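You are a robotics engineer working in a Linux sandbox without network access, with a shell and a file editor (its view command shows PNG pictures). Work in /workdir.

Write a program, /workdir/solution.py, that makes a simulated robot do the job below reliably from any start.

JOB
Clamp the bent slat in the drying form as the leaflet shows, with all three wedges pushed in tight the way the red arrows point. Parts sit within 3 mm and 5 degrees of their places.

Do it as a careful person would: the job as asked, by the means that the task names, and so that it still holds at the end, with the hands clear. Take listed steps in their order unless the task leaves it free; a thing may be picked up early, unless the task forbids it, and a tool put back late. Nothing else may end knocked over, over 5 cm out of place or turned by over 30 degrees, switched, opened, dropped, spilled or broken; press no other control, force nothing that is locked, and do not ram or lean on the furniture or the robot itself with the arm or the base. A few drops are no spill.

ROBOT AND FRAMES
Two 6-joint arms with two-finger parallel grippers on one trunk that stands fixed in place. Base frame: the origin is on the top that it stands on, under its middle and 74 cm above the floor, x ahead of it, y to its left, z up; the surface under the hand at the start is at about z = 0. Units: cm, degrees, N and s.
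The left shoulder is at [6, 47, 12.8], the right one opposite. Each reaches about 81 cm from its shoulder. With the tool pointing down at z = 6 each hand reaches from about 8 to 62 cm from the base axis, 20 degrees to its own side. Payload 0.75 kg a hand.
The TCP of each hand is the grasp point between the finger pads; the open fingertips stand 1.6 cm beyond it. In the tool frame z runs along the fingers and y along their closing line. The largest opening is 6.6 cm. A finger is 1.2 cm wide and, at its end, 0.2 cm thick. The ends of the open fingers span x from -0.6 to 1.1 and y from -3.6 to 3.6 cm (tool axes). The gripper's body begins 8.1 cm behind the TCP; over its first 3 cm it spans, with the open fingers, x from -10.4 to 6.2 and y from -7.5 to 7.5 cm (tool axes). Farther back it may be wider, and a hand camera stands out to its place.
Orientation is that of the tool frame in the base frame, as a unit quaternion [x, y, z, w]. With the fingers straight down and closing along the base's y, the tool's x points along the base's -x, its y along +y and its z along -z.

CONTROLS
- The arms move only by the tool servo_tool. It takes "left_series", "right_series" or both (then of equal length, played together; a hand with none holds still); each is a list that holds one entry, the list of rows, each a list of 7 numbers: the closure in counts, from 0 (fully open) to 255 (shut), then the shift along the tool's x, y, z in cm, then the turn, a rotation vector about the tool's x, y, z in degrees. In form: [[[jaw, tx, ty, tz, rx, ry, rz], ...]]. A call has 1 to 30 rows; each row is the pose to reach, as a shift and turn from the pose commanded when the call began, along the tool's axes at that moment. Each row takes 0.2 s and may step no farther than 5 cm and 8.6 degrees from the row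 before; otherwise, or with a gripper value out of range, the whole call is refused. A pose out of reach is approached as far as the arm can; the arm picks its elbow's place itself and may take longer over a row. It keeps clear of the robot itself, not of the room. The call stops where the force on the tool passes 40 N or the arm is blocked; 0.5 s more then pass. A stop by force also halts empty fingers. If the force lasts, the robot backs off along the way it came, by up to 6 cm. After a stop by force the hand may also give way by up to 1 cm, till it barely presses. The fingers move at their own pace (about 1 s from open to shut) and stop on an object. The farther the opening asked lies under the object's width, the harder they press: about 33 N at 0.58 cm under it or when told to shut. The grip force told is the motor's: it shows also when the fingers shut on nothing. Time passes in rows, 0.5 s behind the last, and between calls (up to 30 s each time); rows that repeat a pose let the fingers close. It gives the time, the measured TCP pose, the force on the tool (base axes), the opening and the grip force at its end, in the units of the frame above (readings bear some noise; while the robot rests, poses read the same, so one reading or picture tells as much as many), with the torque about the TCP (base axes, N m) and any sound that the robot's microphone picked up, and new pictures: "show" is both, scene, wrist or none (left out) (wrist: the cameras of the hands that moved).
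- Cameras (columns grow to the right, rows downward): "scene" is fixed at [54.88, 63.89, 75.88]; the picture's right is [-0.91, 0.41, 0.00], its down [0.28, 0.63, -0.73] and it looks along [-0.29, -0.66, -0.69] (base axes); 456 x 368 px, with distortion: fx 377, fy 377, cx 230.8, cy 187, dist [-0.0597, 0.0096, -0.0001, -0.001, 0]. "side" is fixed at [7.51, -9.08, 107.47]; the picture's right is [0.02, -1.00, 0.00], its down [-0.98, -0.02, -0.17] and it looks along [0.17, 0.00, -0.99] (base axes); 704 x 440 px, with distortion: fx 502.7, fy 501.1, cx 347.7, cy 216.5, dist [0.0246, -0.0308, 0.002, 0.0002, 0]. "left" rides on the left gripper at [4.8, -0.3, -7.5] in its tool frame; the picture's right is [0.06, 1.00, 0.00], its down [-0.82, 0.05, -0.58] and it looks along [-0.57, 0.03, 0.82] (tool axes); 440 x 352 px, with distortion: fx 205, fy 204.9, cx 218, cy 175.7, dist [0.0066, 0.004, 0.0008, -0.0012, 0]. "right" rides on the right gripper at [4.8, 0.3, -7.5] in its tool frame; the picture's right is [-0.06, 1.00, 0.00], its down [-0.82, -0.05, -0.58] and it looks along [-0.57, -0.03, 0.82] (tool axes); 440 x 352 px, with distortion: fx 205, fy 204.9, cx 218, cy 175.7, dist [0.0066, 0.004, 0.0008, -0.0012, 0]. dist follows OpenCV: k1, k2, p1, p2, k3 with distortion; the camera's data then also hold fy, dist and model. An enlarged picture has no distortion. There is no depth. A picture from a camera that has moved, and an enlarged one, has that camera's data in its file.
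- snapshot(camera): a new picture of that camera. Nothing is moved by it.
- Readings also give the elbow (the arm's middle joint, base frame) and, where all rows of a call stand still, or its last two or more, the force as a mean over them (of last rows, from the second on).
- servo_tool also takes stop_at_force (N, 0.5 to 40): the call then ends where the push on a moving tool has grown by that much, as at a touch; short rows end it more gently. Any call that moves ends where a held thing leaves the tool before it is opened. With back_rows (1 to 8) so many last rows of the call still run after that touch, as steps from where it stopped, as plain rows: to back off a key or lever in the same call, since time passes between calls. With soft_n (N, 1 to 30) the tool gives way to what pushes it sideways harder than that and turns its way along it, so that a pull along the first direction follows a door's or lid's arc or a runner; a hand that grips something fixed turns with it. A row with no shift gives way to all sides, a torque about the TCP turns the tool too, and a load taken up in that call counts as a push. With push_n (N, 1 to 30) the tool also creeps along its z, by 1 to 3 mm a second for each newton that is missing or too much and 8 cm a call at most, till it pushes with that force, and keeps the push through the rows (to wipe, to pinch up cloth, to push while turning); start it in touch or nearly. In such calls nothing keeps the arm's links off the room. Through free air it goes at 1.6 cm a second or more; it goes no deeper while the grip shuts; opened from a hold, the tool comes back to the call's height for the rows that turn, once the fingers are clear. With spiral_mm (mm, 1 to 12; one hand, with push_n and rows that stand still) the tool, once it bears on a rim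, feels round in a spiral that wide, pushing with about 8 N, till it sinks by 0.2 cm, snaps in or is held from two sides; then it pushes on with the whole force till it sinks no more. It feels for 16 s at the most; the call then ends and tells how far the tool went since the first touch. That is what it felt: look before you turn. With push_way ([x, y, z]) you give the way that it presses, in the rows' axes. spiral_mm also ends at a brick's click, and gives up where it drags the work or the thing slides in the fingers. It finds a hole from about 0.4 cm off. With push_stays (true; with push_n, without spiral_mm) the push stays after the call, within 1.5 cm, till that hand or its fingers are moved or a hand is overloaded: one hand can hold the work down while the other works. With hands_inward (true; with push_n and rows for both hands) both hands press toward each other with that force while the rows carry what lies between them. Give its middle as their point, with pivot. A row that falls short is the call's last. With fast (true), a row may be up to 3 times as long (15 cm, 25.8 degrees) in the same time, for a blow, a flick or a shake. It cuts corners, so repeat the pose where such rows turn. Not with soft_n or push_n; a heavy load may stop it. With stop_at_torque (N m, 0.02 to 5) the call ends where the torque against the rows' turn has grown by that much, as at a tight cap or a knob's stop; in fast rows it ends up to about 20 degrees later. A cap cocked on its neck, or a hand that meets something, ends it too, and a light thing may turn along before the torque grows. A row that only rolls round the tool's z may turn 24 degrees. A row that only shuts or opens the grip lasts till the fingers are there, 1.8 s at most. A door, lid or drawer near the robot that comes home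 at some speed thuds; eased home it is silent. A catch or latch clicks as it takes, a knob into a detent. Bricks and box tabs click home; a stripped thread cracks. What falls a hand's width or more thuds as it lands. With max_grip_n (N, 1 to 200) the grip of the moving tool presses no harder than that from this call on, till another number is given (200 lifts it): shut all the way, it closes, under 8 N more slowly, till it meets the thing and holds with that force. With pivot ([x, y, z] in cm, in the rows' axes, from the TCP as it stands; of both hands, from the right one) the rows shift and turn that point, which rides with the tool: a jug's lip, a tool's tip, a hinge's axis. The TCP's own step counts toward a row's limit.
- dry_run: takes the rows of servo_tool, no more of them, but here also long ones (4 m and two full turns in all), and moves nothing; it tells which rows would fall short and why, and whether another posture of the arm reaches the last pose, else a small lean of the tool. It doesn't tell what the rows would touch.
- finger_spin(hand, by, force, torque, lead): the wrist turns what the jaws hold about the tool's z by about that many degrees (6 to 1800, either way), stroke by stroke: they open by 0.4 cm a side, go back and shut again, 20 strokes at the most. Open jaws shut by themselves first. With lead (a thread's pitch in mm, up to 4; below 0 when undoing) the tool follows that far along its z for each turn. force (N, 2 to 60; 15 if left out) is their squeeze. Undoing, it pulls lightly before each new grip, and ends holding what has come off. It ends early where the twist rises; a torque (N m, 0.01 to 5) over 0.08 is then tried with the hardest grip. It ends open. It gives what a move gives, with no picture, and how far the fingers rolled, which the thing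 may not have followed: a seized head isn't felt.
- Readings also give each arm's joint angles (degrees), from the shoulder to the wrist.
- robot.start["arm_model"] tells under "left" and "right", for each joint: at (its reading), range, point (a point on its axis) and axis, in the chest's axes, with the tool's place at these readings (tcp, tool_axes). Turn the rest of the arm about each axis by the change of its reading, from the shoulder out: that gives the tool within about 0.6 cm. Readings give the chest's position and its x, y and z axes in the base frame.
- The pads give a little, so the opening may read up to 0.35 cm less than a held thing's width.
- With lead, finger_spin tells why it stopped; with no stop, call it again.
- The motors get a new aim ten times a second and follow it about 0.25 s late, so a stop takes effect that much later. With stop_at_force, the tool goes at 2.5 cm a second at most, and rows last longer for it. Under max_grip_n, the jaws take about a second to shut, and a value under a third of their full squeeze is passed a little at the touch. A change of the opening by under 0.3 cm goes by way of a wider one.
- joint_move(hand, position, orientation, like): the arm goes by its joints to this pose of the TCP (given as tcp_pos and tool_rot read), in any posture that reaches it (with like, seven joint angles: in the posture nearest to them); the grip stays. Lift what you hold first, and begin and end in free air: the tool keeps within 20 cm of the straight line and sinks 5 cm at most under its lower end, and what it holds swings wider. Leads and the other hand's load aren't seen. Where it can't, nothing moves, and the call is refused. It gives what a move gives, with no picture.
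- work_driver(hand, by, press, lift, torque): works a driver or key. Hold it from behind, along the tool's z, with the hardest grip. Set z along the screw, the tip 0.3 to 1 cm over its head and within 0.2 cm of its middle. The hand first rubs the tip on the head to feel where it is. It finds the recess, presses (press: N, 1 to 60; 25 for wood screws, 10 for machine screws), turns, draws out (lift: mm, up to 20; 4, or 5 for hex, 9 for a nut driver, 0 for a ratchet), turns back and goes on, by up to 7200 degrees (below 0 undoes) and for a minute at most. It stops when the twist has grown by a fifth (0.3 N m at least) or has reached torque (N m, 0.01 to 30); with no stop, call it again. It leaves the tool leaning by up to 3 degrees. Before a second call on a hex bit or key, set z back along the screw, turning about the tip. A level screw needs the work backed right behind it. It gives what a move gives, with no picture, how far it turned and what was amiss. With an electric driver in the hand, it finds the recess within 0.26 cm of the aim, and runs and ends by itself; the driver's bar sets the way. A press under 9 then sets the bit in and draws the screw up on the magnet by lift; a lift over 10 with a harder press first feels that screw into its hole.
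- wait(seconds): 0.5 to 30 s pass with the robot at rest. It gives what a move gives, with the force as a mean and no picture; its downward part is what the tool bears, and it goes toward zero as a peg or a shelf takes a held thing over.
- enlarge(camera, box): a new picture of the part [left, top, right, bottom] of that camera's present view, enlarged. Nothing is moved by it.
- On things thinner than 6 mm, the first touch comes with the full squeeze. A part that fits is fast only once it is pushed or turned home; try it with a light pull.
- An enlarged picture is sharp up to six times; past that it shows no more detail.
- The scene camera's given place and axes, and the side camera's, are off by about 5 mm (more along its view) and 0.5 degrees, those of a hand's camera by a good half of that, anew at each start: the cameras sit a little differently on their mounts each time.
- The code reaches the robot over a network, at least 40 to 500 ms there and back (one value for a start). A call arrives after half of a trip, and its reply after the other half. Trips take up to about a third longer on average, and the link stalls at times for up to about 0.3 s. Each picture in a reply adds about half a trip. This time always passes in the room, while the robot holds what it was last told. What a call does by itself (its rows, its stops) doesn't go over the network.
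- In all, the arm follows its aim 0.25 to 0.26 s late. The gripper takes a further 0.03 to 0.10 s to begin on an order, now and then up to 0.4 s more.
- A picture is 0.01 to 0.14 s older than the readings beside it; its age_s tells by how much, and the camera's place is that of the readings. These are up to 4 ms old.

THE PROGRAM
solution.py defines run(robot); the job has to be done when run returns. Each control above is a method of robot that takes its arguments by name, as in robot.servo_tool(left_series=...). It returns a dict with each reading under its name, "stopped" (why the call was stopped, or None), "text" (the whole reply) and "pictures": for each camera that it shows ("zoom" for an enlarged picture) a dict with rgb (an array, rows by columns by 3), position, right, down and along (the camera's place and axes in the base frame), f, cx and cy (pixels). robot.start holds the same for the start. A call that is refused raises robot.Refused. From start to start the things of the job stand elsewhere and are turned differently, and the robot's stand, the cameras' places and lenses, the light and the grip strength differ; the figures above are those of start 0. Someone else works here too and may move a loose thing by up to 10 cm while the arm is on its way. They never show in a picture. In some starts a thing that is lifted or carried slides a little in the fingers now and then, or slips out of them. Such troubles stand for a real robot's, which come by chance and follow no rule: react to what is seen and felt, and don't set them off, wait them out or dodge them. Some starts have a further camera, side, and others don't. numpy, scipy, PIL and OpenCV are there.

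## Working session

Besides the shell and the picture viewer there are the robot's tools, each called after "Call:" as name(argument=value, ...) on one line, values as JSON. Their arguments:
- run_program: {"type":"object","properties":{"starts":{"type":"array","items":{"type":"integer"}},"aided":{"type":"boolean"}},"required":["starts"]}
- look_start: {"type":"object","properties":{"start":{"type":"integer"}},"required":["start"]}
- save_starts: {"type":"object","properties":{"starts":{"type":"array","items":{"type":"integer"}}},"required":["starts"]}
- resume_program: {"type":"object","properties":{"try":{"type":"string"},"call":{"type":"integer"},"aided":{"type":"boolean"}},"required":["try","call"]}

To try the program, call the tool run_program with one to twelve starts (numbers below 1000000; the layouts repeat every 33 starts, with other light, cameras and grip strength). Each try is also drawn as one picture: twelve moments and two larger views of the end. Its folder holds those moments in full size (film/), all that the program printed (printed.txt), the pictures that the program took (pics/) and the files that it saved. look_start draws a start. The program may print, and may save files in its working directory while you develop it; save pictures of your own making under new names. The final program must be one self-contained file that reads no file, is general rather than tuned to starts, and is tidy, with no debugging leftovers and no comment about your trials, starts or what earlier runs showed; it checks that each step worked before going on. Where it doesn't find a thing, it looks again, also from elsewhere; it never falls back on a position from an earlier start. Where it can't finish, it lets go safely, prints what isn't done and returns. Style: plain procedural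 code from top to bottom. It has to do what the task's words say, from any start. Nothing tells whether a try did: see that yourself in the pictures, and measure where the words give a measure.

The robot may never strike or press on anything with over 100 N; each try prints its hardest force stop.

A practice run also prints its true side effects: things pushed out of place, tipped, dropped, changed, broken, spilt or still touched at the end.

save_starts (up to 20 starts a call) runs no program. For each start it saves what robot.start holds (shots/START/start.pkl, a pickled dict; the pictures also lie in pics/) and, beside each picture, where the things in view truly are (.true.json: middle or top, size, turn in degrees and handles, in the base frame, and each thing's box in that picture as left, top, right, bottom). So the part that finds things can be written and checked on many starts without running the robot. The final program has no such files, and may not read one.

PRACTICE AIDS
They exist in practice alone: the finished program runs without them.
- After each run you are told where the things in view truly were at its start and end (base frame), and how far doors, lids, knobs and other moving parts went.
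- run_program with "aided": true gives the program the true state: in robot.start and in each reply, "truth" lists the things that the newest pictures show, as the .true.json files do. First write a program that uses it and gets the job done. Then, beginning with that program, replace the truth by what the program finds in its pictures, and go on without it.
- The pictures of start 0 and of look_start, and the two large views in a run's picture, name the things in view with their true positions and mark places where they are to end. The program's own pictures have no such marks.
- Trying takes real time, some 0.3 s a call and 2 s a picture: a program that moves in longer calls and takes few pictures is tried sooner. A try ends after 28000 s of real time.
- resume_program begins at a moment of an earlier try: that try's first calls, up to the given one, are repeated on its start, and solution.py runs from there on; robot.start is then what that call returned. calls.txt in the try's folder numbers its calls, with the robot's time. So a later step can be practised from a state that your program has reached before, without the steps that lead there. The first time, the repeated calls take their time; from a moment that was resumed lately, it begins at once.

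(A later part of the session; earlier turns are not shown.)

View /workdir/runs/074_start186/film.png

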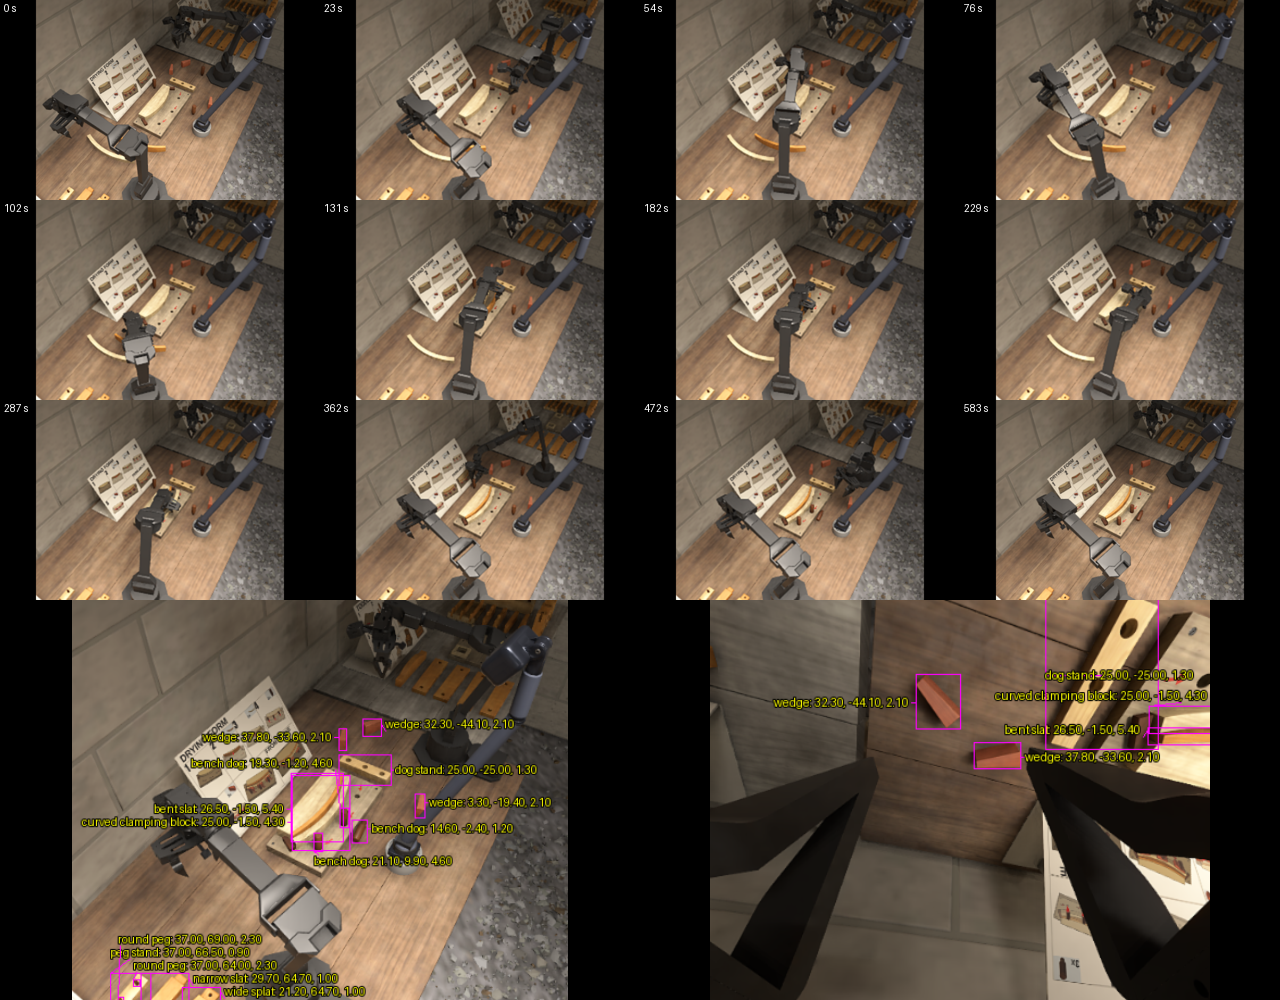

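```bash
cd /workdir && cat dev/pics.py | head -40; ls runs/074_start186/pics | grep png | tr '\n' ' '; ls runs/074_start186/film; python3 dev/pics.py 074_start186 200 300
```

```text
import sys,glob,cv2,numpy as np,os
run,a,b=sys.argv[1],int(sys.argv[2]),int(sys.argv[3]); zoom=len(sys.argv)>4
calls=[l.split() for l in open(f'/workdir/runs/{run}/calls.txt')]
shots=[c for c in calls if c[3] in('snapshot','enlarge')]
fs=sorted([f for f in glob.glob(f'/workdir/runs/{run}/pics/*.png') if not os.path.basename(f).startswith('000')],key=lambda f:int(os.path.basename(f).split('_')[0]))
ims=[]
for c,f in zip(shots,fs):
    if a<=int(c[0])<=b and (zoom or c[3]=='snapshot'):
        im=cv2.resize(cv2.imread(f),(440,352)); cv2.putText(im,f'call {c[0]} {c[1]}s '+os.path.basename(f)[:-4],(3,14),0,0.5,(0,255,255),1); ims.append(im)
ims=ims[:12]; ims+=[ims[0]*0]*(-len(ims)%3)
cv2.imwrite('/tmp/pics.png',np.vstack([np.hstack(ims[k:k+3]) for k in range(0,len(ims),3)])); print(len(shots),len(fs))
000_left.png 000_right.png 000_scene.png 000_side.png 006_right.png 009_right.png 012_right.png 014_right.png 018_right.png 021_right.png 024_right.png 026_right.png 029_right.png 031_right.png 034_right.png 038_left.png 040_left.png 044_left.png 046_left.png 050_left.png 053_left.png 055_left.png 058_left.png 063_left.png 066_left.png 079_left.png 092_left.png 096_left.png 099_left.png 103_left.png 107_left.png 111_left.png 115_left.png 118_left.png 131_left.png 145_left.png 148_left.png 176_left.png 180_left.png 183_left.png 196_left.png 209_left.png 213_left.png 238_left.png 244_right.png 245_zoom.png 248_right.png 249_zoom.png 259_right.png 260_zoom.png 263_right.png 264_zoom.png 275_right.png 276_zoom.png 281_right.png 282_zoom.png 285_right.png 286_zoom.png 290_right.png 291_zoom.png 305_right.png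 306_zoom.png 309_right.png 310_zoom.png 319_right.png 320_zoom.png 326_right.png 327_zoom.png 330_right.png 331_zoom.png 334_right.png 338_right.png 342_right.png 345_right.png 348_right.png 353_right.png 356_right.png 357_zoom.png 360_right.png 361_zoom.png 365_right.png 368_right.png 372_right.png 375_right.png 378_right.png 379_zoom.png 382_right.png 383_zoom.png 387_right.png 391_right.png 394_right.png 397_right.png 400_right.png 401_zoom.png 404_right.png 405_zoom.png 00_0s.png
01_23s.png
02_54s.png
03_76s.png
04_102s.png
05_131s.png
06_182s.png
07_229s.png
08_287s.png
09_362s.png
10_472s.png
11_583s.png
92 92
```

```bash
cd /workdir && wc -l src/*.py && grep -n "no way to grip" -B75 -A12 src/*.py | cut -d- -f2- | cut -c1-150
```

```text
   288 src/10_geometry.py
   388 src/20_arm.py
   262 src/30_views.py
   388 src/40_finding.py
   323 src/50_planning.py
   349 src/60_handling.py
   290 src/90_run.py
  2288 total
219-    best = {}
220-    for holds, room in interims:
221-        onward = pair_up(holds, puts)["cost"] + 6 + max(0, 4 - room)
222-        for key, (cost, *stance) in holds.items():
223-            if cost + onward < best.get(key, [np.inf])[0]:
224-                best[key] = (cost + onward, *stance)
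225-    return best
226-
227-
228-def plan_carry(thing, goal, by_way=True):
229-    """How to bring a part to its goal; where one grip won't do it well, the plan leads to an interim pose."""
230-    kind, things = thing["kind"], obstacles([thing])
231-    picks, puts = ways_to_pick(thing, things), stances(kind, goal, things, (0.7,))
232-    puts = {key: put for key, put in puts.items() if "spare" not in GRIPS[kind][key[1]]}
233-    if not puts:
234-        raise Trouble(f"no hand has room to put the {kind} in its place")
235-    if kind in BANDS and abs(thing["pose"][2, 2]) < 0.7 and by_way:
236-        return plan_raising(thing, picks, things)
237-    plan = {**pair_up(picks, puts), "final": True}
238-    if plan["cost"] > 14 and by_way and picks:
239-        interims = [(stances(kind, interim, things, (1.6,)), room) for interim, room in interim_poses(thing)]
240-        for _ in range(3):
241-            puts = one_regrip_before(interims, puts)
242-            plan = min(plan, {**pair_up(picks, puts), "final": False}, key=lambda option: option["cost"])
243-    return plan
244-
245-
246-def plan_push(thing, spot, direction, length, hands):
247-    """Hand and tool pose with the shut fingertips leading at a spot, to push along a level direction."""
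248-    things, options = obstacles([thing]), []
249-    sides = ((180, 16), (0, 25), (90, 29), (270, 29))
250-    for hand, (yaw, lead), more, lean in itertools.product(hands, sides, (0, 8), (0, -15, 15, -30, 30)):
251-        axes = rot_z(bearing(direction)) @ rot_x(lean) @ rot_y(-lead - more) @ pointing_down(yaw)
252-        front = {180: [0.86, 0, 0], 0: [-0.12, 0, 0], 90: [0.37, -0.15, 0], 270: [0.37, 0.15, 0]}[yaw]
253-        tool = pose(axes, spot - axes @ (np.array(front) + [0, 0, FINGERTIP[2]]))
254-        stroke = [shift(direction * reach) @ tool for reach in np.linspace(-0.6, length, 2 + int(abs(length) / 4))]
255-        ends = (stroke[0], stroke[-1], above(stroke[0], 5))
256-        cost = sum(posture_cost(hand, end) for end in ends) / 2 + 7 * (1 + tool[2, 2])
257-        options.append((cost + 0.004 * abs(way_state(hand, tool)[3] - way_state(hand, tool_pose(hand))[3])
258-                        + 1.5 * (hand != hands[0]), hand, tool, stroke))
259-    best = (np.inf, None, None)
260-    for cost, hand, tool, stroke in sorted(options, key=lambda option: option[0]):
261-        if cost < best[0]:
262-            cost += max(room_cost(hand, end, 0, things, [thing]) for end in stroke)
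263-            best = min(best, (cost, hand, tool), key=lambda option: option[0])
264-    if best[0] == np.inf:
265-        raise Trouble(f"no hand has room to push the {thing['kind']}")
266-    return best[1:]
267-
268-
269-def plan_shove(thing):
270-    """Stance, direction and length of the shortest push that brings a hemmed-in part to where it can be gripped.
271-
272-    A band is pushed across its length only, as the fingertips would glance off its curve.
273-    """
274-    things, placed, plans = obstacles([thing]), thing["pose"], []
275-    level = placed[:3, np.argmin(abs(placed[2, :3]))]
276-    for direction in (rot_z(bearing(level) + angle)[:, 0] for angle in range(0, 360, 90)):
277-        if thing["kind"] in BANDS and abs(direction @ placed[:3, 1]) > 0.7:
278-            continue
279-        for length in range(2, 19, 2):
280-            corners = corners_of(thing) + length * direction + [0, 0, 0.4]
281-            if min(distance_to(other, corners).min() for other in things) < -0.2:
282-                break
283-            holds = stances(thing["kind"], shift((length - 1.5) * direction) @ placed, things, (1.6,))
284-            if sum(hold[0] < 9 for hold in holds.values()) > 2:
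285-                plans.append((length, direction))
286-                break
287-    for length, direction in sorted(plans, key=lambda plan: plan[0]):
288-        behind = placed[:3, 3] - 20 * direction
289-        spot = behind + direction * first_hit(thing, behind, direction[None])[0]
290-        try:
291-            return plan_push(thing, spot, direction, length, nearest_hands(spot)), direction, length
292-        except Trouble:
293-            continue
src/50_planning.py:294:    raise Trouble(f"there is no way to grip the {thing['kind']} and bring it to its place")
295-
296-
297-def plan_look(points, distance, hands, unlike, skip, facing):
298-    """Hand and tool pose whose camera shows points from a distance, from another side than the poses unlike.
299-
300-    With facing, a bearing, it looks that way at a slant.
301-    """
302-    options, things, spot = [], obstacles(), (points.min(0) + points.max(0)) / 2
303-    yaws = range(0, 360, 20) if facing is None else facing + np.array([-7, 0, 7])
304-    tilts = (-20, 0, 18) if facing is None else (-24, -14, -4)
305-    for hand, yaw, tilt in itertools.product(hands, yaws, tilts):
306-        axes, view = pointing_down(yaw, tilt), WORLD["first_views"][hand]
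```

View /tmp/pics.png

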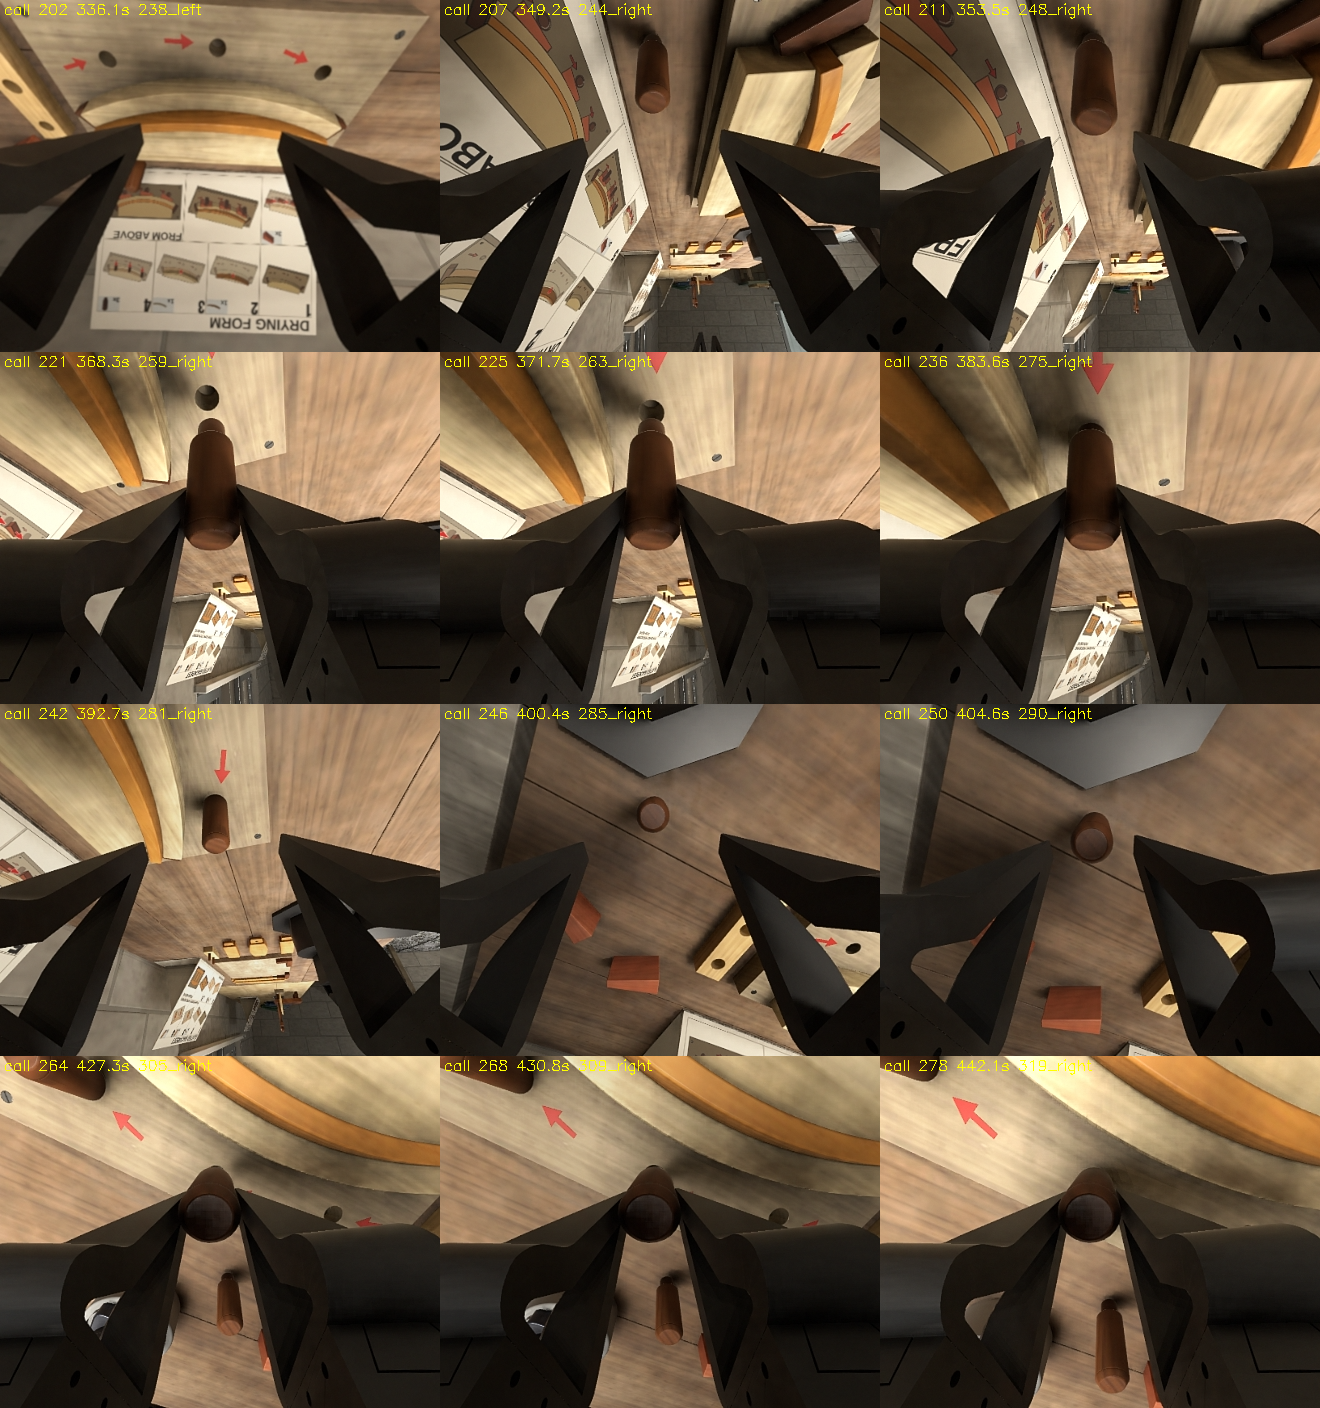

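```bash
cd /workdir && cat src/90_run.py; sed -n 1,218p src/50_planning.py
```

```text
# ---------------------------------------------------------------- the job
# Places are given in the form's frame. A station is one hole with its arrow, dog and wedge.
# A wedge has taken up the play when its middle is abreast of its dog; driven on, it only levers the dog out.

STEPS = [("slat", None), ("block", None)] + [(kind, station) for kind in ("dog", "wedge") for station in range(3)]
SET_DOWN_GAP = {"slat": 4.3, "block": 3.1}
TIGHT = -0.08


def place_of(kind, station):
    if kind == "slat":
        return shift(ARC_CENTRE - np.mean(SLAT_RADII), 0, BOARD_TOP + SLAT_HEIGHT / 2)
    if kind == "block":
        return shift(ARC_CENTRE - np.mean(BLOCK_RADII), 0, BOARD_TOP + BLOCK_HEIGHT / 2)
    if kind == "dog":
        return shift(*HOLES[station], BOARD_TOP - PIN_LENGTH + DOG_LENGTH / 2)
    return wedge_place(station, 0, 0)


def wedge_place(station, short, gap):
    """A wedge with one face along the block, that far short of tight and that far off the block."""
    face = station_frame(STATIONS[station], BLOCK_RADII[1] + gap, BOARD_TOP + WEDGE_HEIGHT / 2)
    return face @ shift(0.22 - short, 0.875, 0) @ pose(rot_z(-WEDGE_ANGLE))


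def arrow_direction(station):
    return (form_pose() @ station_frame(STATIONS[station], 0))[:3, 0]


def misplacement(thing, station):
    """A part's shift and turn from its place, in that place's axes."""
    local = inv(form_pose() @ place_of(thing["kind"], station)) @ thing["pose"]
    error = min((untwist(local @ twin) for twin in SYMMETRIES[thing["kind"]]), key=lambda error: norm(error[3:]))
    return error * [1, 1, 1, 1, 1, thing["kind"] != "dog"]


def near_place(thing, station):
    """Whether a part is in its place or only wants a push to get there."""
    x, y, z, *tilt, yaw = misplacement(thing, station)
    if thing["kind"] == "dog":
        return np.hypot(x, y) < 0.7 and -0.9 < z < 0.35 and norm(tilt) < 4.5
    if thing["kind"] == "wedge":
        return -4 < x < 1.2 and abs(y) < 0.7 and abs(z) < 0.5 and norm(tilt) < 7 and abs(yaw) < 12
    return -SET_DOWN_GAP[thing["kind"]] - 1.2 < x < 0.5 and abs(y) < min(0.6 - 0.4 * x, 0.95) and abs(z) < 0.5 \
        and norm(tilt) < 4 and abs(yaw) < 7


def occupant(kind, station, among=None):
    among = WORLD["things"] if among is None else among
    return next((thing for thing in among if thing["kind"] == kind and near_place(thing, station)), None)


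def look_on_form(things, unlike=(), facing=None):
    """Measures parts against the form, the first of which has to be seen; gives the view."""
    kind, corners = things[0]["kind"], np.vstack([corners_of(thing) for thing in things])
    view = look_at(corners, 25 if kind in BANDS else 20, unlike, things, facing)
    align_on_form(view)
    views = with_close_up(view, *things)
    for thing in things:
        thing["loose"] = {"dog": 1.5, "wedge": 0.6}.get(thing["kind"], 0.4)
        thing["seen"] = lies_as_known(views, thing, 0.7, 0.3 if kind == "dog" else 0.06)
    return view


def inspect(thing, station):
    """Looks at a part on the form, if need be from a second side, and gives its misplacement."""
    view = look_on_form([thing])
    if not thing["seen"] or not near_place(thing, station):
        look_on_form([thing], [view["tool"]])
    if not thing["seen"] or not near_place(thing, station):
        thing["lost"] = True
        raise Trouble(f"the {thing['kind']} isn't seen at its place")
    return misplacement(thing, station)


def loose_parts(kind):
    """The parts of a kind that are still to be placed; where some lie on the form, only those."""
    loose = [thing for thing in WORLD["things"]
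             if thing["kind"] == kind and not any(near_place(thing, k) for k in range(3))]
    return [thing for thing in loose if support_height(thing["pose"][:3, 3]) > 1] or loose


def fetch(kind, goal):
    """Picks up the handiest loose part of a kind with a grip that suits the goal; gives hand and goal for that grip."""
    for _ in range(10):
        if not loose_parts(kind):
            raise Trouble(f"no {kind} is found")
        plans = [(plan_carry(thing, goal, False), thing) for thing in loose_parts(kind)]
        if min(plan["cost"] for plan, _ in plans) > 14:
            plans = [(plan_carry(thing, goal), thing) for thing in loose_parts(kind)]
        plan, thing = min(plans, key=lambda entry: entry[0]["cost"])
        if plan["cost"] == np.inf:
            shove_clear(thing)
        elif pick_up(thing, plan):
            if plan["final"]:
                return plan["hand"], plan["to"]
            put_down(plan["hand"], plan["to"])
    raise Trouble(f"the {kind} can't be picked up")


def bring_band(kind):
    """Stands the slat or the block on the board, a little before its place."""
    return put_down(*fetch(kind, form_pose() @ shift(-SET_DOWN_GAP[kind], 0, 0) @ place_of(kind, None)))


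def bring_dog(station):
    """Leads a dog's pin into its hole, feeling round where it meets the rim, and lets it drop home."""
    hand, goal = fetch("dog", form_pose() @ place_of("dog", station))
    drift = carry_over(hand, goal, PIN_LENGTH + 3.5)
    move(hand, above(tool_for(hand, drift @ goal), PIN_LENGTH + 2.0))
    for attempt, (x, y) in enumerate(((0, 0), (0, 0), (0.3, 0), (0, 0.3), (-0.3, 0), (0, -0.3))):
        drift = align_on_form(measure_in_hand(hand), drift)
        aim = shift(x, y, 0) @ drift @ goal
        for height in (1.4, 0.9, 0.5):
            lower(hand, above(aim, PIN_LENGTH + height), 0.12 if attempt else np.inf, (0, 0, -DOG_LENGTH / 2), 0.4)
        if sinks_to(hand, above(aim, 0.7), 0, 0.6):
            measure_in_hand(hand)
            if (WORLD["held"][hand]["pose"] - aim)[2, 3] < PIN_LENGTH - 0.4:
                return let_go(hand, goal)
    raise Trouble("the dog's pin doesn't go into its hole")


def bring_wedge(station):
    """Lowers a wedge beside its dog and slides its thin end in between dog and block.

    Before the fingers open they ease up till their tips pass over the block.
    """
    place = form_pose() @ wedge_place(station, 1.7, 0.19)
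    hand, goal = fetch("wedge", place)
    entry, thin_end = form_pose() @ wedge_place(station, 4.1, 0.42) @ inv(place) @ goal, (3.2, 0, 0)
    drift = carry_over(hand, entry, 4.5)
    lower(hand, above(drift @ entry, 3.5), 0.1, thin_end)
    touch_down(hand, above(drift @ entry, 0.35), 0)
    lower(hand, above(drift @ entry, 0.35), 0.12, thin_end)
    lower(hand, above(drift @ goal, 0.25), np.inf, step=0.6)
    touch_down(hand, drift @ goal, 0.1)
    tips_height = apply(tool_for(hand, goal), finger_points(0))[:, 2].min() - goal[2, 3] + WEDGE_HEIGHT / 2
    move(hand, above(tool_pose(hand), np.clip(BLOCK_HEIGHT + 0.3 - tips_height, 0.1, 0.6)), 0.5, False)
    return let_go(hand, goal)


def seat_band(thing):
    """Pushes the slat or the block home against what is behind it; tells whether it had to."""
    point = [-np.ptp(SLAT_RADII if thing["kind"] == "slat" else BLOCK_RADII) / 2, 0,
             1.3 - (SLAT_HEIGHT if thing["kind"] == "slat" else BLOCK_HEIGHT) / 2]
    covered = occupant("block", None) if thing["kind"] == "slat" else any(occupant("wedge", k) for k in range(3))
    home, doubted = form_pose() @ place_of(thing["kind"], None), False
    for rounds in range(5):
        error = inspect(thing, None)
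        if error[0] > (-0.4 if occupant("dog", 1) else -0.2):
            thing["pose"] = home
        if covered or thing["pose"] is home:
            return rounds > 0
        spot, direction = apply(thing["pose"], point), form_pose()[:3, 0]
        stance = plan_push(thing, spot, direction, -error[0], nearest_hands(spot))
        doubted = not doubted and not still_there(thing, stance)
        if not doubted:
            push(thing, stance, direction, 0, 0.3 - error[0])
            thing["pose"] = home
    raise Trouble(f"the {thing['kind']} doesn't go home")


def wedge_excess(wedge, station):
    """How far a wedge stands past tight, measured against its dog from two sides."""
    dog, poses, offsets = occupant("dog", station), [], []
    while dog and len(poses) < 4 and (len(offsets) < 2 or len(offsets) < 3 and np.ptp(offsets) > 0.06):
        dog["pose"] = form_pose() @ place_of("dog", station)
        poses.append(look_on_form([wedge, dog], poses, bearing(arrow_direction(station)) - 90)["tool"])
        if wedge["seen"] and dog["seen"]:
            foot = apply(dog["pose"], [0, 0, PIN_LENGTH - DOG_LENGTH / 2])
            offsets.append((wedge["pose"][:3, 3] - foot) @ arrow_direction(station))
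    if not offsets or not near_place(wedge, station):
        wedge["lost"] = True
        raise Trouble("the wedge can't be measured against its dog")
    return np.median(offsets) - TIGHT


def seat_wedge(wedge, station):
    """Pushes a wedge along its arrow till it is tight, or eases it back from too far; tells whether it had to.

    The first push stops short. Later ones keep its stance and add what the pictures show to be missing.
    """
    way = 0
    for pushes in range(7):
        excess = wedge_excess(wedge, station)
        if abs(excess) < (0.05 if 0 < pushes < 4 else 0.075):
            return pushes > 0
        direction, length = -np.sign(excess) * arrow_direction(station), abs(excess)
        if way != np.sign(excess):
            spot = apply(wedge["pose"], [np.sign(excess) * 3.2, 0, -0.2])
            stance = plan_push(wedge, spot, direction, length, nearest_hands(spot))
            way, went, length = np.sign(excess), 0, length - 0.3
        went = push(wedge, stance, direction, went, went + length)
    raise Trouble("the wedge doesn't come to be tight")


def see_to(kind, station):
    """Does one step of the leaflet or finds it done; tells whether anything had to be moved."""
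    thing = occupant(kind, station)
    fresh = thing is None
    if fresh:
        thing = bring_band(kind) if kind in BANDS else bring_dog(station) if kind == "dog" else bring_wedge(station)
    if kind == "dog":
        thing["pose"] = form_pose() @ place_of(kind, station)
        inspect(thing, station)
        return fresh
    return (seat_band(thing) if kind in BANDS else seat_wedge(thing, station)) or fresh


def recover():
    """Frees the hands after a trouble and finds the parts whose whereabouts are in doubt."""
    for hand in SHOULDER:
        if hand in WORLD["held"]:
            empty_hand(hand)["lost"] = True
        withdraw(hand)
        WORLD["arms"][hand]["in_step"] = False
    for thing in list(WORLD["things"]):
        if thing.get("lost") and any(thing is other for other in WORLD["things"]):
            find_again(thing)


def begin(robot):
    WORLD.clear()
    arms = {hand: {"command": read_pose(hand, robot.start), "bias": np.zeros(6), "jaw": FULL_OPENING, "in_step": False}
            for hand in SHOULDER}
    WORLD.update(robot=robot, reply=robot.start, arms=arms, things=[], held={}, shunned=[],
                 form_found=False, wall=np.inf, table_colours={hand: [] for hand in SHOULDER},
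                 calibration=np.r_[30.0, -5.0, np.zeros(26)], covariance=np.diag(CALIBRATION_SPREAD ** 2))
    WORLD["first_views"] = {hand: make_view(hand, robot.start["pictures"][hand], robot.start) for hand in SHOULDER}


def get_bearings():
    """Calibrates both arms on the form, and finds the leaflet and the parts."""
    views, WORLD["things"] = [], []
    for hand in ("right", "left"):
        take_over(hand)
        views += calibrate(hand)[:1]
        views += survey(hand)
        if hand == "right":
            WORLD["things"].append(find_leaflet(views))
            WORLD["wall"] = apply(WORLD["things"][0]["pose"], [LEAFLET_DEPTH + 2, 0, 0])[0]
        for view in views:
            if view["hand"] == hand:
                calibrate_on_form(view)
    take_stock(views)


def clear_away():
    """Lets go of what is still held and parks both arms."""
    for hand in sorted(SHOULDER, key=lambda hand: hand not in WORLD["held"]):
        try:
            if hand in WORLD["held"]:
                empty_hand(hand)
            withdraw(hand)
            park(hand)
        except Exception as trouble:
            print(f"the {hand} arm isn't parked:", trouble)


def run(robot):
    """Goes through the leaflet's steps till one whole pass finds every part in its place."""
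    begin(robot)
    oriented, left_to_do, troubles = False, list(STEPS), []
    for _ in range(14):
        try:
            recover()
            if not oriented:
                get_bearings()
                oriented = True
            elif set(missing_kinds()) - {"stand"}:
                take_stock(survey("right") + survey("left"))
            left_to_do, moved = list(STEPS), False
            for step in STEPS:
                moved |= see_to(*step)
                left_to_do.remove(step)
            if not moved:
                break
        except Exception as trouble:
            print("trouble:", trouble)
            troubles.append((str(trouble), len(left_to_do)))
            if troubles.count(troubles[-1]) > 3:
                break
    clear_away()
    if left_to_do:
        names = [kind if station is None else f"{kind} {station + 1}" for kind, station in left_to_do]
        print("not done:", ", ".join(names))
    else:
        print("the slat is clamped")


# ---------------------------------------------------------------- choosing grips and postures
# A grip is the tool's pose in the part's frame, with the part's width between the fingers.

def make_grip(axes, tip, width, cost=0.0):
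    return {"pose": pose(axes, np.array(tip) - axes @ FINGERTIP), "width": width, "cost": cost}


def dog_grip(tilt):
    """Grips that have the camera look along the dog cost more, since they show little of it and hide the hole."""
    axes = pointing_down(0, tilt)
    tip = axes[:, 2] * 0.6 + [0, 0, 1.7 if abs(tilt) < 60 else 0.9]
    return make_grip(axes, tip, 2 * DOG_RADIUS, 4 * np.exp(-((tilt - 25) / 22) ** 2))


def wedge_grip(axes):
    """Across the thickness near the thick end; from far over the thin end, in the middle, so that it can't swing."""
    if axes[0, 2] < -0.6:
        return make_grip(axes, (-0.2, 0, 0.25), 1.8)
    return make_grip(axes, (-1.7, 0, WEDGE_HEIGHT / 2 - 0.95), 2.12)


def spare_wedge_grip(axes, along):
    """Nearer the thin end, for a wedge whose thick end is hemmed in; it would be in the dog's way at the goal."""
    grip = make_grip(axes, (along, 0, WEDGE_HEIGHT / 2 - 0.95), 1.78 - 0.2 * along, 2 + 1.5 * along)
    return {**grip, "spare": True}


def flat_wedge_grip(axes):
    """Across the height of a wedge that lies on its side."""
    axes = rot_x(-90) @ axes
    return make_grip(axes, axes[:, 2] * 0.25 - [1.5, 0, 0], WEDGE_HEIGHT)


def band_grips(radii, height, crown, depths):
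    """Grips across the thickness of a band that stands, and across the height of one that lies.

    Those off its middle or less deep cost more; they serve where it is close to something else.
    """
    grips, thickness = [], np.ptp(radii)
    for yaw, angle in itertools.product((90, 270), (0, 7, -7, 14, -14)):
        lower, here = crown * (angle / ARC_HALF_ANGLE) ** 2, []
        for depth in depths:
            cost = abs(angle) / 3 + 3.5 * (depths[0] - depth)
            here += [make_grip(pointing_down(yaw, tilt), (0, 0, height / 2 - depth), thickness, cost)
                     for tilt in ((-18, 0, 18) if cost else range(-35, 36, 7))]
        for side, tilt in itertools.product((1, -1), (-18, 0, 18)):
            axes, tip = rot_y(90 * side) @ pointing_down(yaw, tilt), (-side * (thickness / 2 - 0.2), 0, -lower / 2)
            here.append(make_grip(axes, tip, height - lower + 0.2, abs(angle) / 2))
        grips += [{**grip, "pose": along_arc(angle, np.mean(radii)) @ grip["pose"]} for grip in here]
    return grips


GRIPS = {
    "slat": band_grips(SLAT_RADII, SLAT_HEIGHT, SLAT_CROWN, (3.2, 1.7)),
    "block": band_grips(BLOCK_RADII, BLOCK_HEIGHT, 0, (2.1,)),
    "wedge": [wedge_grip(pointing_down(yaw, tilt)) for yaw in (0, 180) for tilt in range(-48, 49, 8)]
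    + [flat_wedge_grip(pointing_down(yaw, tilt)) for yaw in (0, 180) for tilt in (-46, -40, -20, 0, 20, 40, 46)]
    + [spare_wedge_grip(pointing_down(yaw, tilt), along)
       for yaw in (0, 180) for tilt in range(-32, 33, 16) for along in (0, 1.4)],
    "dog": [dog_grip(side * tilt) for tilt in (12, 24, 36, 45, 54, 70, 90, 110, 135) for side in (1, -1)]
    + [dog_grip(0), dog_grip(180)],
}
RAISING_ROLL = {"slat": 61, "block": 52}
BENCH_HALF_WIDTH = 51
SYMMETRIES = {"slat": [np.eye(4)], "block": [np.eye(4)], "wedge": [np.eye(4), pose(rot_x(180))],
              "dog": [pose(rot_z(angle)) for angle in range(0, 360, 15)]}


def above(tool, height, back=0.0):
    return shift(0, 0, height) @ tool @ shift(0, 0, -back)


def way_out(tool):
    """The most upward direction in which the fingers slide off a part: straight up but for a hand rolled a little."""
    across = tool[:3, 1] * (0.15 < abs(tool[2, 1]) < 0.76)
    return unit([0, 0, 1] - across[2] * across)


def clearing_height(kind, placed, tool):
    """How far the tool must rise for its fingertips to clear the part that they grip."""
    top = (apply(placed, SHAPES[kind]["edges"][:, :3]) @ way_out(tool)).max()
    return min(top - apply(tool, FINGERTIP) @ way_out(tool) + 1.0, 5.5)


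def clear_of(kind, placed, tool, back=0.0):
    """The tool drawn up off a part, and then back along its fingers."""
    return shift(clearing_height(kind, placed, tool) * way_out(tool)) @ tool @ shift(0, 0, -back)


def posture_cost(hand, tool):
    """Grows near the joints' limits, at long reach, near the arm's foot or the other arm, and near failed poses."""
    margin = joint_margin(hand, tool)
    foot = norm(apply(tool, HAND_CORE) - SHOULDER[hand] + [0, 0, 9.7], axis=1).min() - 15
    if margin < 2 or foot < -0.3:
        return np.inf
    reach = norm(apply(tool, [0, 0, -HAND_LENGTH]) - SHOULDER[hand])
    crowding = max(0, 28 - norm(tool[:2, 3] - parking_pose(OTHER[hand])[:2, 3]))
    failed = sum(side == hand and norm(untwist(inv(other) @ tool) / [9, 9, 9, 25, 25, 25]) < 1
                 for side, other in WORLD["shunned"])
    return (0.12 * max(0, 14 - margin) + (max(0, reach - 49) / 6.5) ** 2 + 4 * max(0, 1.6 - foot) ** 2 + 0.5 * crowding
            + 9 * failed)


def room_cost(hand, tool, width, things, handled=()):
    """Grows as the fingers come near other things, or the rest of the arm near anything."""
    balls = arm_balls(hand, tool, width)
    fingers = balls_clearance(balls[balls[:, 3] == 0], things)
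    body = balls_clearance(balls[balls[:, 3] > 0], [*things, *handled])
    return np.inf if fingers < 0.03 or body < 0.7 else 5 * max(0, 0.6 - fingers) + 1.2 * max(0, 2.5 - body)


def stances(kind, placed, things, margins, only=None, rolled=False):
    """For each hand and grip, the best way to hold a part at a pose: cost, tool pose, part's pose and opening."""
    best, part = {}, {"kind": kind, "pose": placed}
    for hand, (number, grip) in itertools.product(SHOULDER, enumerate(GRIPS[kind])):
        if only is not None and (hand, number) not in only:
            continue
        options = []
        for twin in (placed @ symmetry for symmetry in SYMMETRIES[kind]):
            tool = twin @ grip["pose"]
            if rolled or abs(tool[2, 1]) < (0.15 if kind == "dog" else 0.74) and tool[2, 2] < -0.55:
                cost = posture_cost(hand, tool) + 7 * (1 + tool[2, 2]) + grip["cost"] / 2
                if cost < np.inf:
                    high = clear_of(kind, placed, tool, 4)
                    options.append((cost + 0.5 * posture_cost(hand, high), tool, twin, high))
        for cost, tool, twin, high in sorted(options, key=lambda option: option[0]):
            if cost >= best.get((hand, number), [np.inf])[0]:
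                break
            for extra, margin in enumerate(margins):
                width = min(grip["width"] + margin, FULL_OPENING)
                total = cost + 1.5 * extra + room_cost(hand, tool, width, things, [part])
                if total < best.get((hand, number), [np.inf])[0] and room_cost(hand, high, width, things) < np.inf:
                    best[hand, number] = (total, tool, twin, width)
    return best


def ways_to_pick(thing, things):
    """The stances for picking a part up. Beside something tall the hand may lean away and tip a wedge as it shuts."""
    kind, placed = thing["kind"], thing["pose"]
    picks = stances(kind, placed, things, (1.6, 0.7))
    if kind == "wedge" and abs(placed[2, 2]) > 0.97 and all(pick[0] > 3 for pick in picks.values()):
        pivot = shift(placed[:3, 3] + [0, 0, WEDGE_HEIGHT / 2 - 0.5])
        for roll in (20, -20, 30, -30):
            tipped = pivot @ pose(rot_vec(roll * placed[:3, 0])) @ inv(pivot) @ placed
            for key, (cost, *stance) in stances(kind, tipped, things, (1.6,)).items():
                if cost + abs(roll) / 7 < picks.get(key, [np.inf])[0]:
                    picks[key] = (cost + abs(roll) / 7, *stance)
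    return picks


def pair_up(picks, puts):
    """The cheapest hand and grip that serve both to pick a part up and to put it down."""
    plans = [{"cost": picks[key][0] + puts[key][0], "hand": key[0], "grip": key[1], "from": picks[key][2],
              "opening": picks[key][3], "to": puts[key][2]} for key in picks if key in puts]
    return min(plans, key=lambda plan: plan["cost"], default={"cost": np.inf})


def from_feet(points):
    return np.min([norm(points[:, :2] - shoulder[:2], axis=1) for shoulder in SHOULDER.values()], axis=0)


def open_room(thing, points):
    """How far points are from all other things, the arms' feet, the trunk and the ends of the bench."""
    bounds = [from_feet(points) - 11, norm(points[:, :2], axis=1) - 10,
              BENCH_HALF_WIDTH - abs(points[:, 1] - form_pose()[1, 3])]
    return np.min([distance_to(other, points, 20) for other in obstacles([thing])] + bounds, axis=0)


def free_spots(thing, count):
    """The most open places on the table to set a part down on, within easy reach of an arm."""
    spots = np.array([[x, y, 3.0] for x in range(12, 50, 3) for y in range(-48, 49, 3)])
    room = open_room(thing, spots)
    merit = np.where(room > 4.5, np.minimum(room, 19 if thing["kind"] in BANDS else 10), -np.inf)
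    merit -= 0.04 * norm(spots - thing["pose"][:3, 3], axis=1) + 0.1 * abs(from_feet(spots) - 33)
    chosen = []
    while len(chosen) < count and merit.max() > -np.inf:
        chosen.append(spots[merit.argmax()])
        merit[norm(spots - chosen[-1], axis=1) < 13] = -np.inf
    return chosen


def open_poses(thing, axes, spots, yaws):
    """A part set down on each spot and turned each way, where that leaves room round it; gives pose and room."""
    for spot, yaw in itertools.product(spots, yaws):
        placed = set_down(thing["kind"], pose(rot_z(yaw) @ axes, spot)[None])[0]
        room = open_room(thing, corners_of({**thing, "pose": placed})).min()
        if room > 1.5:
            yield placed, room


def interim_poses(thing):
    """Stable poses in which a part may be set down to be gripped anew, each with the room that it has."""
    kind, upright = thing["kind"], thing["pose"][2, 2] > 0.97
    fallen = {"dog": [rot_y(90)], "wedge": [axes for axes, _, _ in RESTS["wedge"]]}
    rests = [np.eye(3)] if upright or kind in BANDS else fallen[kind]
    spots, yaws = free_spots(thing, 4), range(0, 360, 360 if kind == "dog" and upright else 45)
    return [entry for axes in rests for entry in open_poses(thing, axes, spots, yaws)]


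def stood_up(kind, placed):
    """The upright pose that a band leaning past its tipping point falls into."""
    return set_down(kind, pose(rot_z(bearing(placed[:3, 1]) - 90), placed[:3, 3])[None])[0]


def plan_raising(thing, picks, things):
    """How to take a band that lies on its side to an open place, rolled so far that it tips upright when let go."""
    kind, plans = thing["kind"], [{"cost": np.inf}]
    lean = rot_y(-np.sign(thing["pose"][2, 0]) * (90 - RAISING_ROLL[kind]))
    for leaning, room in open_poses(thing, lean, free_spots(thing, 5), range(0, 360, 20)):
        plan = pair_up(picks, stances(kind, above(leaning, 1.5), things, (0,), picks, True))
        plans.append({**plan, "cost": plan["cost"] + max(0, 5 - room), "to": leaning, "final": False})
    return min(plans, key=lambda plan: plan["cost"])


def one_regrip_before(interims, puts):
    """For each hand and grip, the best stance at an interim pose from which a new grip leads on to one of the puts."""
```

```bash
cd /workdir && sed -n 1,183p src/60_handling.py; sed -n 245,349p src/60_handling.py
```

```text
# ---------------------------------------------------------------- keeping track of the parts

SURVEY = {"right": [(16, -20, 29, 70, 15), (18, -24, 29, 130, 5), (25, -33, 30, 30, 12), (24, -52, 30, -20, 10),
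                    (38, -46, 30, 0, 0), (42, -32, 30, 0, 0), (38, -17, 29, 10, 0)],
          "left": [(36, 12, 29, -20, 0), (40, 32, 30, 0, 0), (24, 36, 30, -10, 10), (20, 18, 29, -50, 15)]}
LOOK_ALIKES = {"slat": [pose(rot_x(180)), along_arc(2.5), along_arc(-2.5)], "block": [along_arc(2.5), along_arc(-2.5)],
               "dog": [pose(rot_y(180)), shift(0, 0, 1.6), shift(0, 0, -1.6)],
               "wedge": [shift(x, 0, 0) for x in (1.4, -1.4)]
               + [pose(rot_z(180 + k * WEDGE_ANGLE)) for k in (0, 2, -2)]}


def take_over(hand):
    """Gets the other arm out of this one's way."""
    park(OTHER[hand])


def nearest_hands(spot):
    return sorted(SHOULDER, key=lambda hand: norm(tool_pose(hand)[:2, 3] - spot[:2]))


def patch_around(spot, radius):
    return np.c_[circle(spot[:2], radius, 8), np.full(8, spot[2])]


def look_at(points, distance, unlike=(), skip=(), facing=None):
    hand, tool = plan_look(points, distance, nearest_hands(points.mean(0)), unlike, skip, facing)
    take_over(hand)
    set_jaw(hand, FULL_OPENING)
    travel(hand, tool)
    return look(hand)


def survey(hand):
    take_over(hand)
    set_jaw(hand, FULL_OPENING)
    views = [look_from(hand, pose(pointing_down(yaw, tilt), position)) for *position, yaw, tilt in SURVEY[hand]]
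    return [view for view in views if view]


def others_than(thing):
    return [other for other in WORLD["things"]
            if other is not thing and not any(other is held for held in WORLD["held"].values())]


def look_for(thing, radius=14, tries=3):
    """Seeks a part around where it was last known, from one side after another; tells whether it was found."""
    views, spot = [], thing["pose"][:3, 3] * [1, 1, 0]
    spot[2] = support_height(spot) + 1.5
    for _ in range(tries):
        views.append(look_at(patch_around(spot, radius / 2), 36 if thing["kind"] in BANDS else 29,
                             [view["tool"] for view in views], [thing]))
        found = search(views, thing["kind"], 1, spot, radius, others_than(thing), True) if len(views) > 1 else []
        if found and found[0]["trust"] > 0.36:
            thing.update(found[0])
            return True
    return False


def forget(thing):
    WORLD["things"] = [other for other in WORLD["things"] if other is not thing]


def missing_kinds():
    return [kind for kind, count in NEEDED.items()
            for _ in range(count - sum(thing["kind"] == kind for thing in WORLD["things"]))]


def take_stock(views):
    """Finds the parts that aren't known, with more looks at doubtful ones and for missing ones."""
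    spots = [np.array([x, y, 2.0]) for x, y in ((50, -14), (52, -38), (20, -52), (8, -12), (32, -27), (48, 6), (14, 8),
                                                (12, -30), (36, -52), (42, 38), (20, 26), (34, -5))]
    while True:
        doubtful = []
        for kind in dict.fromkeys(missing_kinds()):
            found = search(views, kind, missing_kinds().count(kind), known=WORLD["things"])
            WORLD["things"] += found
            doubtful += [thing for thing in found if thing["trust"] < 0.36]
        for thing in doubtful:
            if not look_for(thing, 5, 2):
                forget(thing)
        missing = [kind for kind in missing_kinds() if kind != "stand"]
        if not missing or not spots:
            return
        for spot in spots[:6]:
            try:
                views = views + [look_at(patch_around(spot, 5), 27)]
            except Trouble as trouble:
                print("a look was left out:", trouble)
        spots = spots[6:]


def find_again(thing):
    thing["lost"] = False
    if not look_for(thing):
        forget(thing)
        take_stock(survey("right") + survey("left"))


def lies_as_known(views, thing, reach, height_spread=0.15):
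    """Refines a part's pose from near views, trying it end for end and slid along too; false where it isn't there."""
    spread = [0.5, 0.5, height_spread, thing["loose"], thing["loose"], 4]
    placed, share = measure(views, thing, spread, reach)
    if share < 0.85:
        other = max((measure(views, {**thing, "pose": thing["pose"] @ change}, spread, reach)
                     for change in LOOK_ALIKES[thing["kind"]]), key=lambda fit: fit[1])
        placed, share = other if other[1] > share + 0.15 else (placed, share)
    merit, area = rate_poses(evidence(views, thing["kind"], (), placed[:3, 3], 15), thing["kind"], placed[None])
    there = share > 0.75 or share > (0.55 if thing["kind"] in BANDS else 0.7) and merit[0] > 0.05 * area[0]
    if there:
        thing["pose"] = placed
    return there


def corners_of(thing):
    edges = SHAPES[thing["kind"]]["edges"]
    return apply(thing["pose"], edges[::len(edges) // 40, :3])


def with_close_up(view, *things):
    if things[0]["kind"] in BANDS:
        return [view]
    return [look_closely(view, np.vstack([corners_of(thing) for thing in things])) or view]


def align_on_form(view, expected=np.eye(4)):
    """Sets a view's drift by the form that it shows, or else to what is expected, and gives it."""
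    view["drift"] = expected
    to_camera, form = inv(camera_pose(view)), form_pose()
    numbers, _, share, found = fit_edges(
        [view], "form", SHAPES["form"]["edges"], lambda trial, _: to_camera @ form @ twist(trial),
        np.zeros(6), np.diag(np.square([0.2, 0.2, 0.12, 0.2, 0.2, 0.3])), 0.45, WORLD["things"])
    if share > 0.72 and found > 25:
        view["drift"] = expected @ form @ twist(numbers) @ inv(form)
    return view["drift"]


# ---------------------------------------------------------------- picking up and putting down

def pick_up(thing, plan):
    """Grips and lifts a part; false where it turns out to lie otherwise than the plan assumes."""
    hand, grip, kind = plan["hand"], GRIPS[thing["kind"]][plan["grip"]], thing["kind"]
    twin, planned = inv(thing["pose"]) @ plan["from"], thing["pose"]
    high = clear_of(kind, planned, plan["from"] @ grip["pose"], 4)
    take_over(hand)
    set_jaw(hand, FULL_OPENING if room_cost(hand, high, FULL_OPENING, obstacles()) < 1 else plan["opening"])
    travel(hand, high)
    if not lies_as_known(with_close_up(look(hand), thing), thing, 0.9):
        find_again(thing)
        return False
    change = untwist(inv(planned) @ thing["pose"])
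    if norm(change[:3]) > 1.5 or norm(change[3:]) > 12:
        return False
    set_jaw(hand, plan["opening"])
    move(hand, clear_of(kind, thing["pose"], thing["pose"] @ twin @ grip["pose"]))
    if not lies_as_known(with_close_up(look(hand), thing), thing, 0.4):
        move(hand, above(tool_pose(hand), 4))
        find_again(thing)
        return False
    tool = thing["pose"] @ twin @ grip["pose"]
    settle(hand, clear_of(kind, thing["pose"], tool), 0.15)
    if feel_down(hand, tool, 0, 0.8, way_out(tool)) > 0.55 or settle(hand, tool, 0.12, tries=3) > 0.5:
        WORLD["shunned"].append((hand, tool))
        thing["lost"] = True
        raise Trouble(f"the fingers don't get round the {kind}")
    offset = untwist(inv(tool_pose(hand)) @ tool)
    set_jaw(hand, 0)
    thing["pose"] = thing["pose"] @ twin
    thing["in_hand"] = twist(offset * [1, 0, 1, 0, 1, 0]) @ inv(grip["pose"])
    thing.update(width=grip["width"], came_from=thing["pose"])
    WORLD["held"][hand] = thing
    move(hand, above(tool_pose(hand), 3.5), 1.5)
    check_hold(hand)
    return True


def check_hold(hand):
    thing = WORLD["held"][hand]
    if not -0.75 < opening(hand) - thing["width"] < 0.5:
        raise Trouble(f"the {thing['kind']} isn't in the fingers as it should be")


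    check_hold(hand)


def let_go(hand, placed):
    """Opens the fingers a little and draws them up and off; gives the part, now taken to be at that pose.

    From a leaning band they draw back first, since it rests on the lower finger.
    """
    thing, tool = WORLD["held"].pop(hand), tool_pose(hand)
    thing["pose"], thing["loose"] = placed, 1.0
    set_jaw(hand, thing["width"] + 0.7)
    if abs(tool[2, 1]) > 0.6:
        thing["pose"] = stood_up(thing["kind"], placed)
        move(hand, above(tool, 0.3, 6), 0.5, False)
        tool = tool_pose(hand)
    height = clearing_height(thing["kind"], placed, tool)
    drive(hand, straight(tool, above(tool, height), 1.2) + straight(above(tool, height), above(tool, height, 4), 2))
    return thing


def put_down(hand, placed):
    """Stands the held part in an open place; gives the part."""
    aim = carry_over(hand, placed, 4.5) @ placed
    lower(hand, above(aim, 1.2), 0.12)
    touch_down(hand, aim)
    return let_go(hand, placed)


def withdraw(hand):
    """Raises a hand that is among the parts."""
    if tool_pose(hand)[2, 3] < 15:
        move(hand, above(tool_pose(hand), 6), 1.2, False)


def empty_hand(hand):
    """Puts back what a hand holds, by feel where its seat in the fingers can't be seen; gives that part."""
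    thing = WORLD["held"][hand]
    if opening(hand) > 0.4:
        try:
            withdraw(hand)
            return put_down(hand, thing["came_from"])
        except Trouble as trouble:
            print("the part is put down by feel:", trouble)
    if opening(hand) > 0.4:
        withdraw(hand)
        travel(hand, above(tool_for(hand, thing["came_from"]), 6))
        feel_down(hand, tool_for(hand, thing["came_from"]), 0.25)
    return let_go(hand, tool_pose(hand) @ thing["in_hand"])


# ---------------------------------------------------------------- pushing

def still_there(thing, stance):
    """A last look at a part from over the place where a push begins."""
    hand, tool = stance
    take_over(hand)
    set_jaw(hand, FULL_OPENING)
    travel(hand, above(tool, clearing_height(thing["kind"], thing["pose"], tool) + 2.5))
    view, seen = look(hand), dict(thing)
    align_on_form(view)
    return lies_as_known([view], seen, 0.5) and norm(seen["pose"][:3, 3] - thing["pose"][:3, 3]) < 0.6


def push(thing, stance, direction, start, end):
    """Pushes with shut fingertips from start to end along a direction, counted from the stance, or till the part
    bears; gives how far they got."""
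    hand, tool = stance
    arm = WORLD["arms"][hand]
    behind = shift((start - 0.6) * direction) @ tool
    over = above(behind, clearing_height(thing["kind"], thing["pose"], behind))
    take_over(hand)
    set_jaw(hand, 0)
    travel(hand, over)
    settle(hand, over, 0.2)
    if feel_down(hand, behind, 0, 0.8) > 0.55 or settle(hand, behind, 0.15, tries=3) > 0.6:
        WORLD["shunned"].append((hand, tool))
        raise Trouble(f"the fingers don't get behind the {thing['kind']}")

    def reached():
        return (apply(tool_pose(hand), FINGERTIP) - apply(tool, FINGERTIP)) @ direction

    for reach in np.arange(end - 0.55, start - 0.5, -0.7)[::-1]:
        move(hand, shift(reach * direction) @ tool, 0.4, False)
        if reached() < reach - 0.6:
            break
    strain = 0
    while reached() < end - 0.015 and strain < 0.6:
        before, step = reached(), np.clip(0.55 * (end - reached()), 0.025, 0.2)
        send(hand, [shift(step * direction) @ arm["command"]] * 2)
        strain += max(step - (reached() - before), 0.01)
    went = reached()
    thing["pose"] = shift(max(went - start, 0) * direction) @ thing["pose"]
    behind = shift((went - 0.6) * direction) @ tool
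    move(hand, behind, 1.0, False)
    move(hand, above(behind, 6))
    return went


def shove_clear(thing):
    """Pushes a part that no grip fits round into the open, and finds it anew whether that works or not."""
    thing["lost"] = True
    stance, direction, length = plan_shove(thing)
    if still_there(thing, stance):
        push(thing, stance, direction, 0, length)
    find_again(thing)
```

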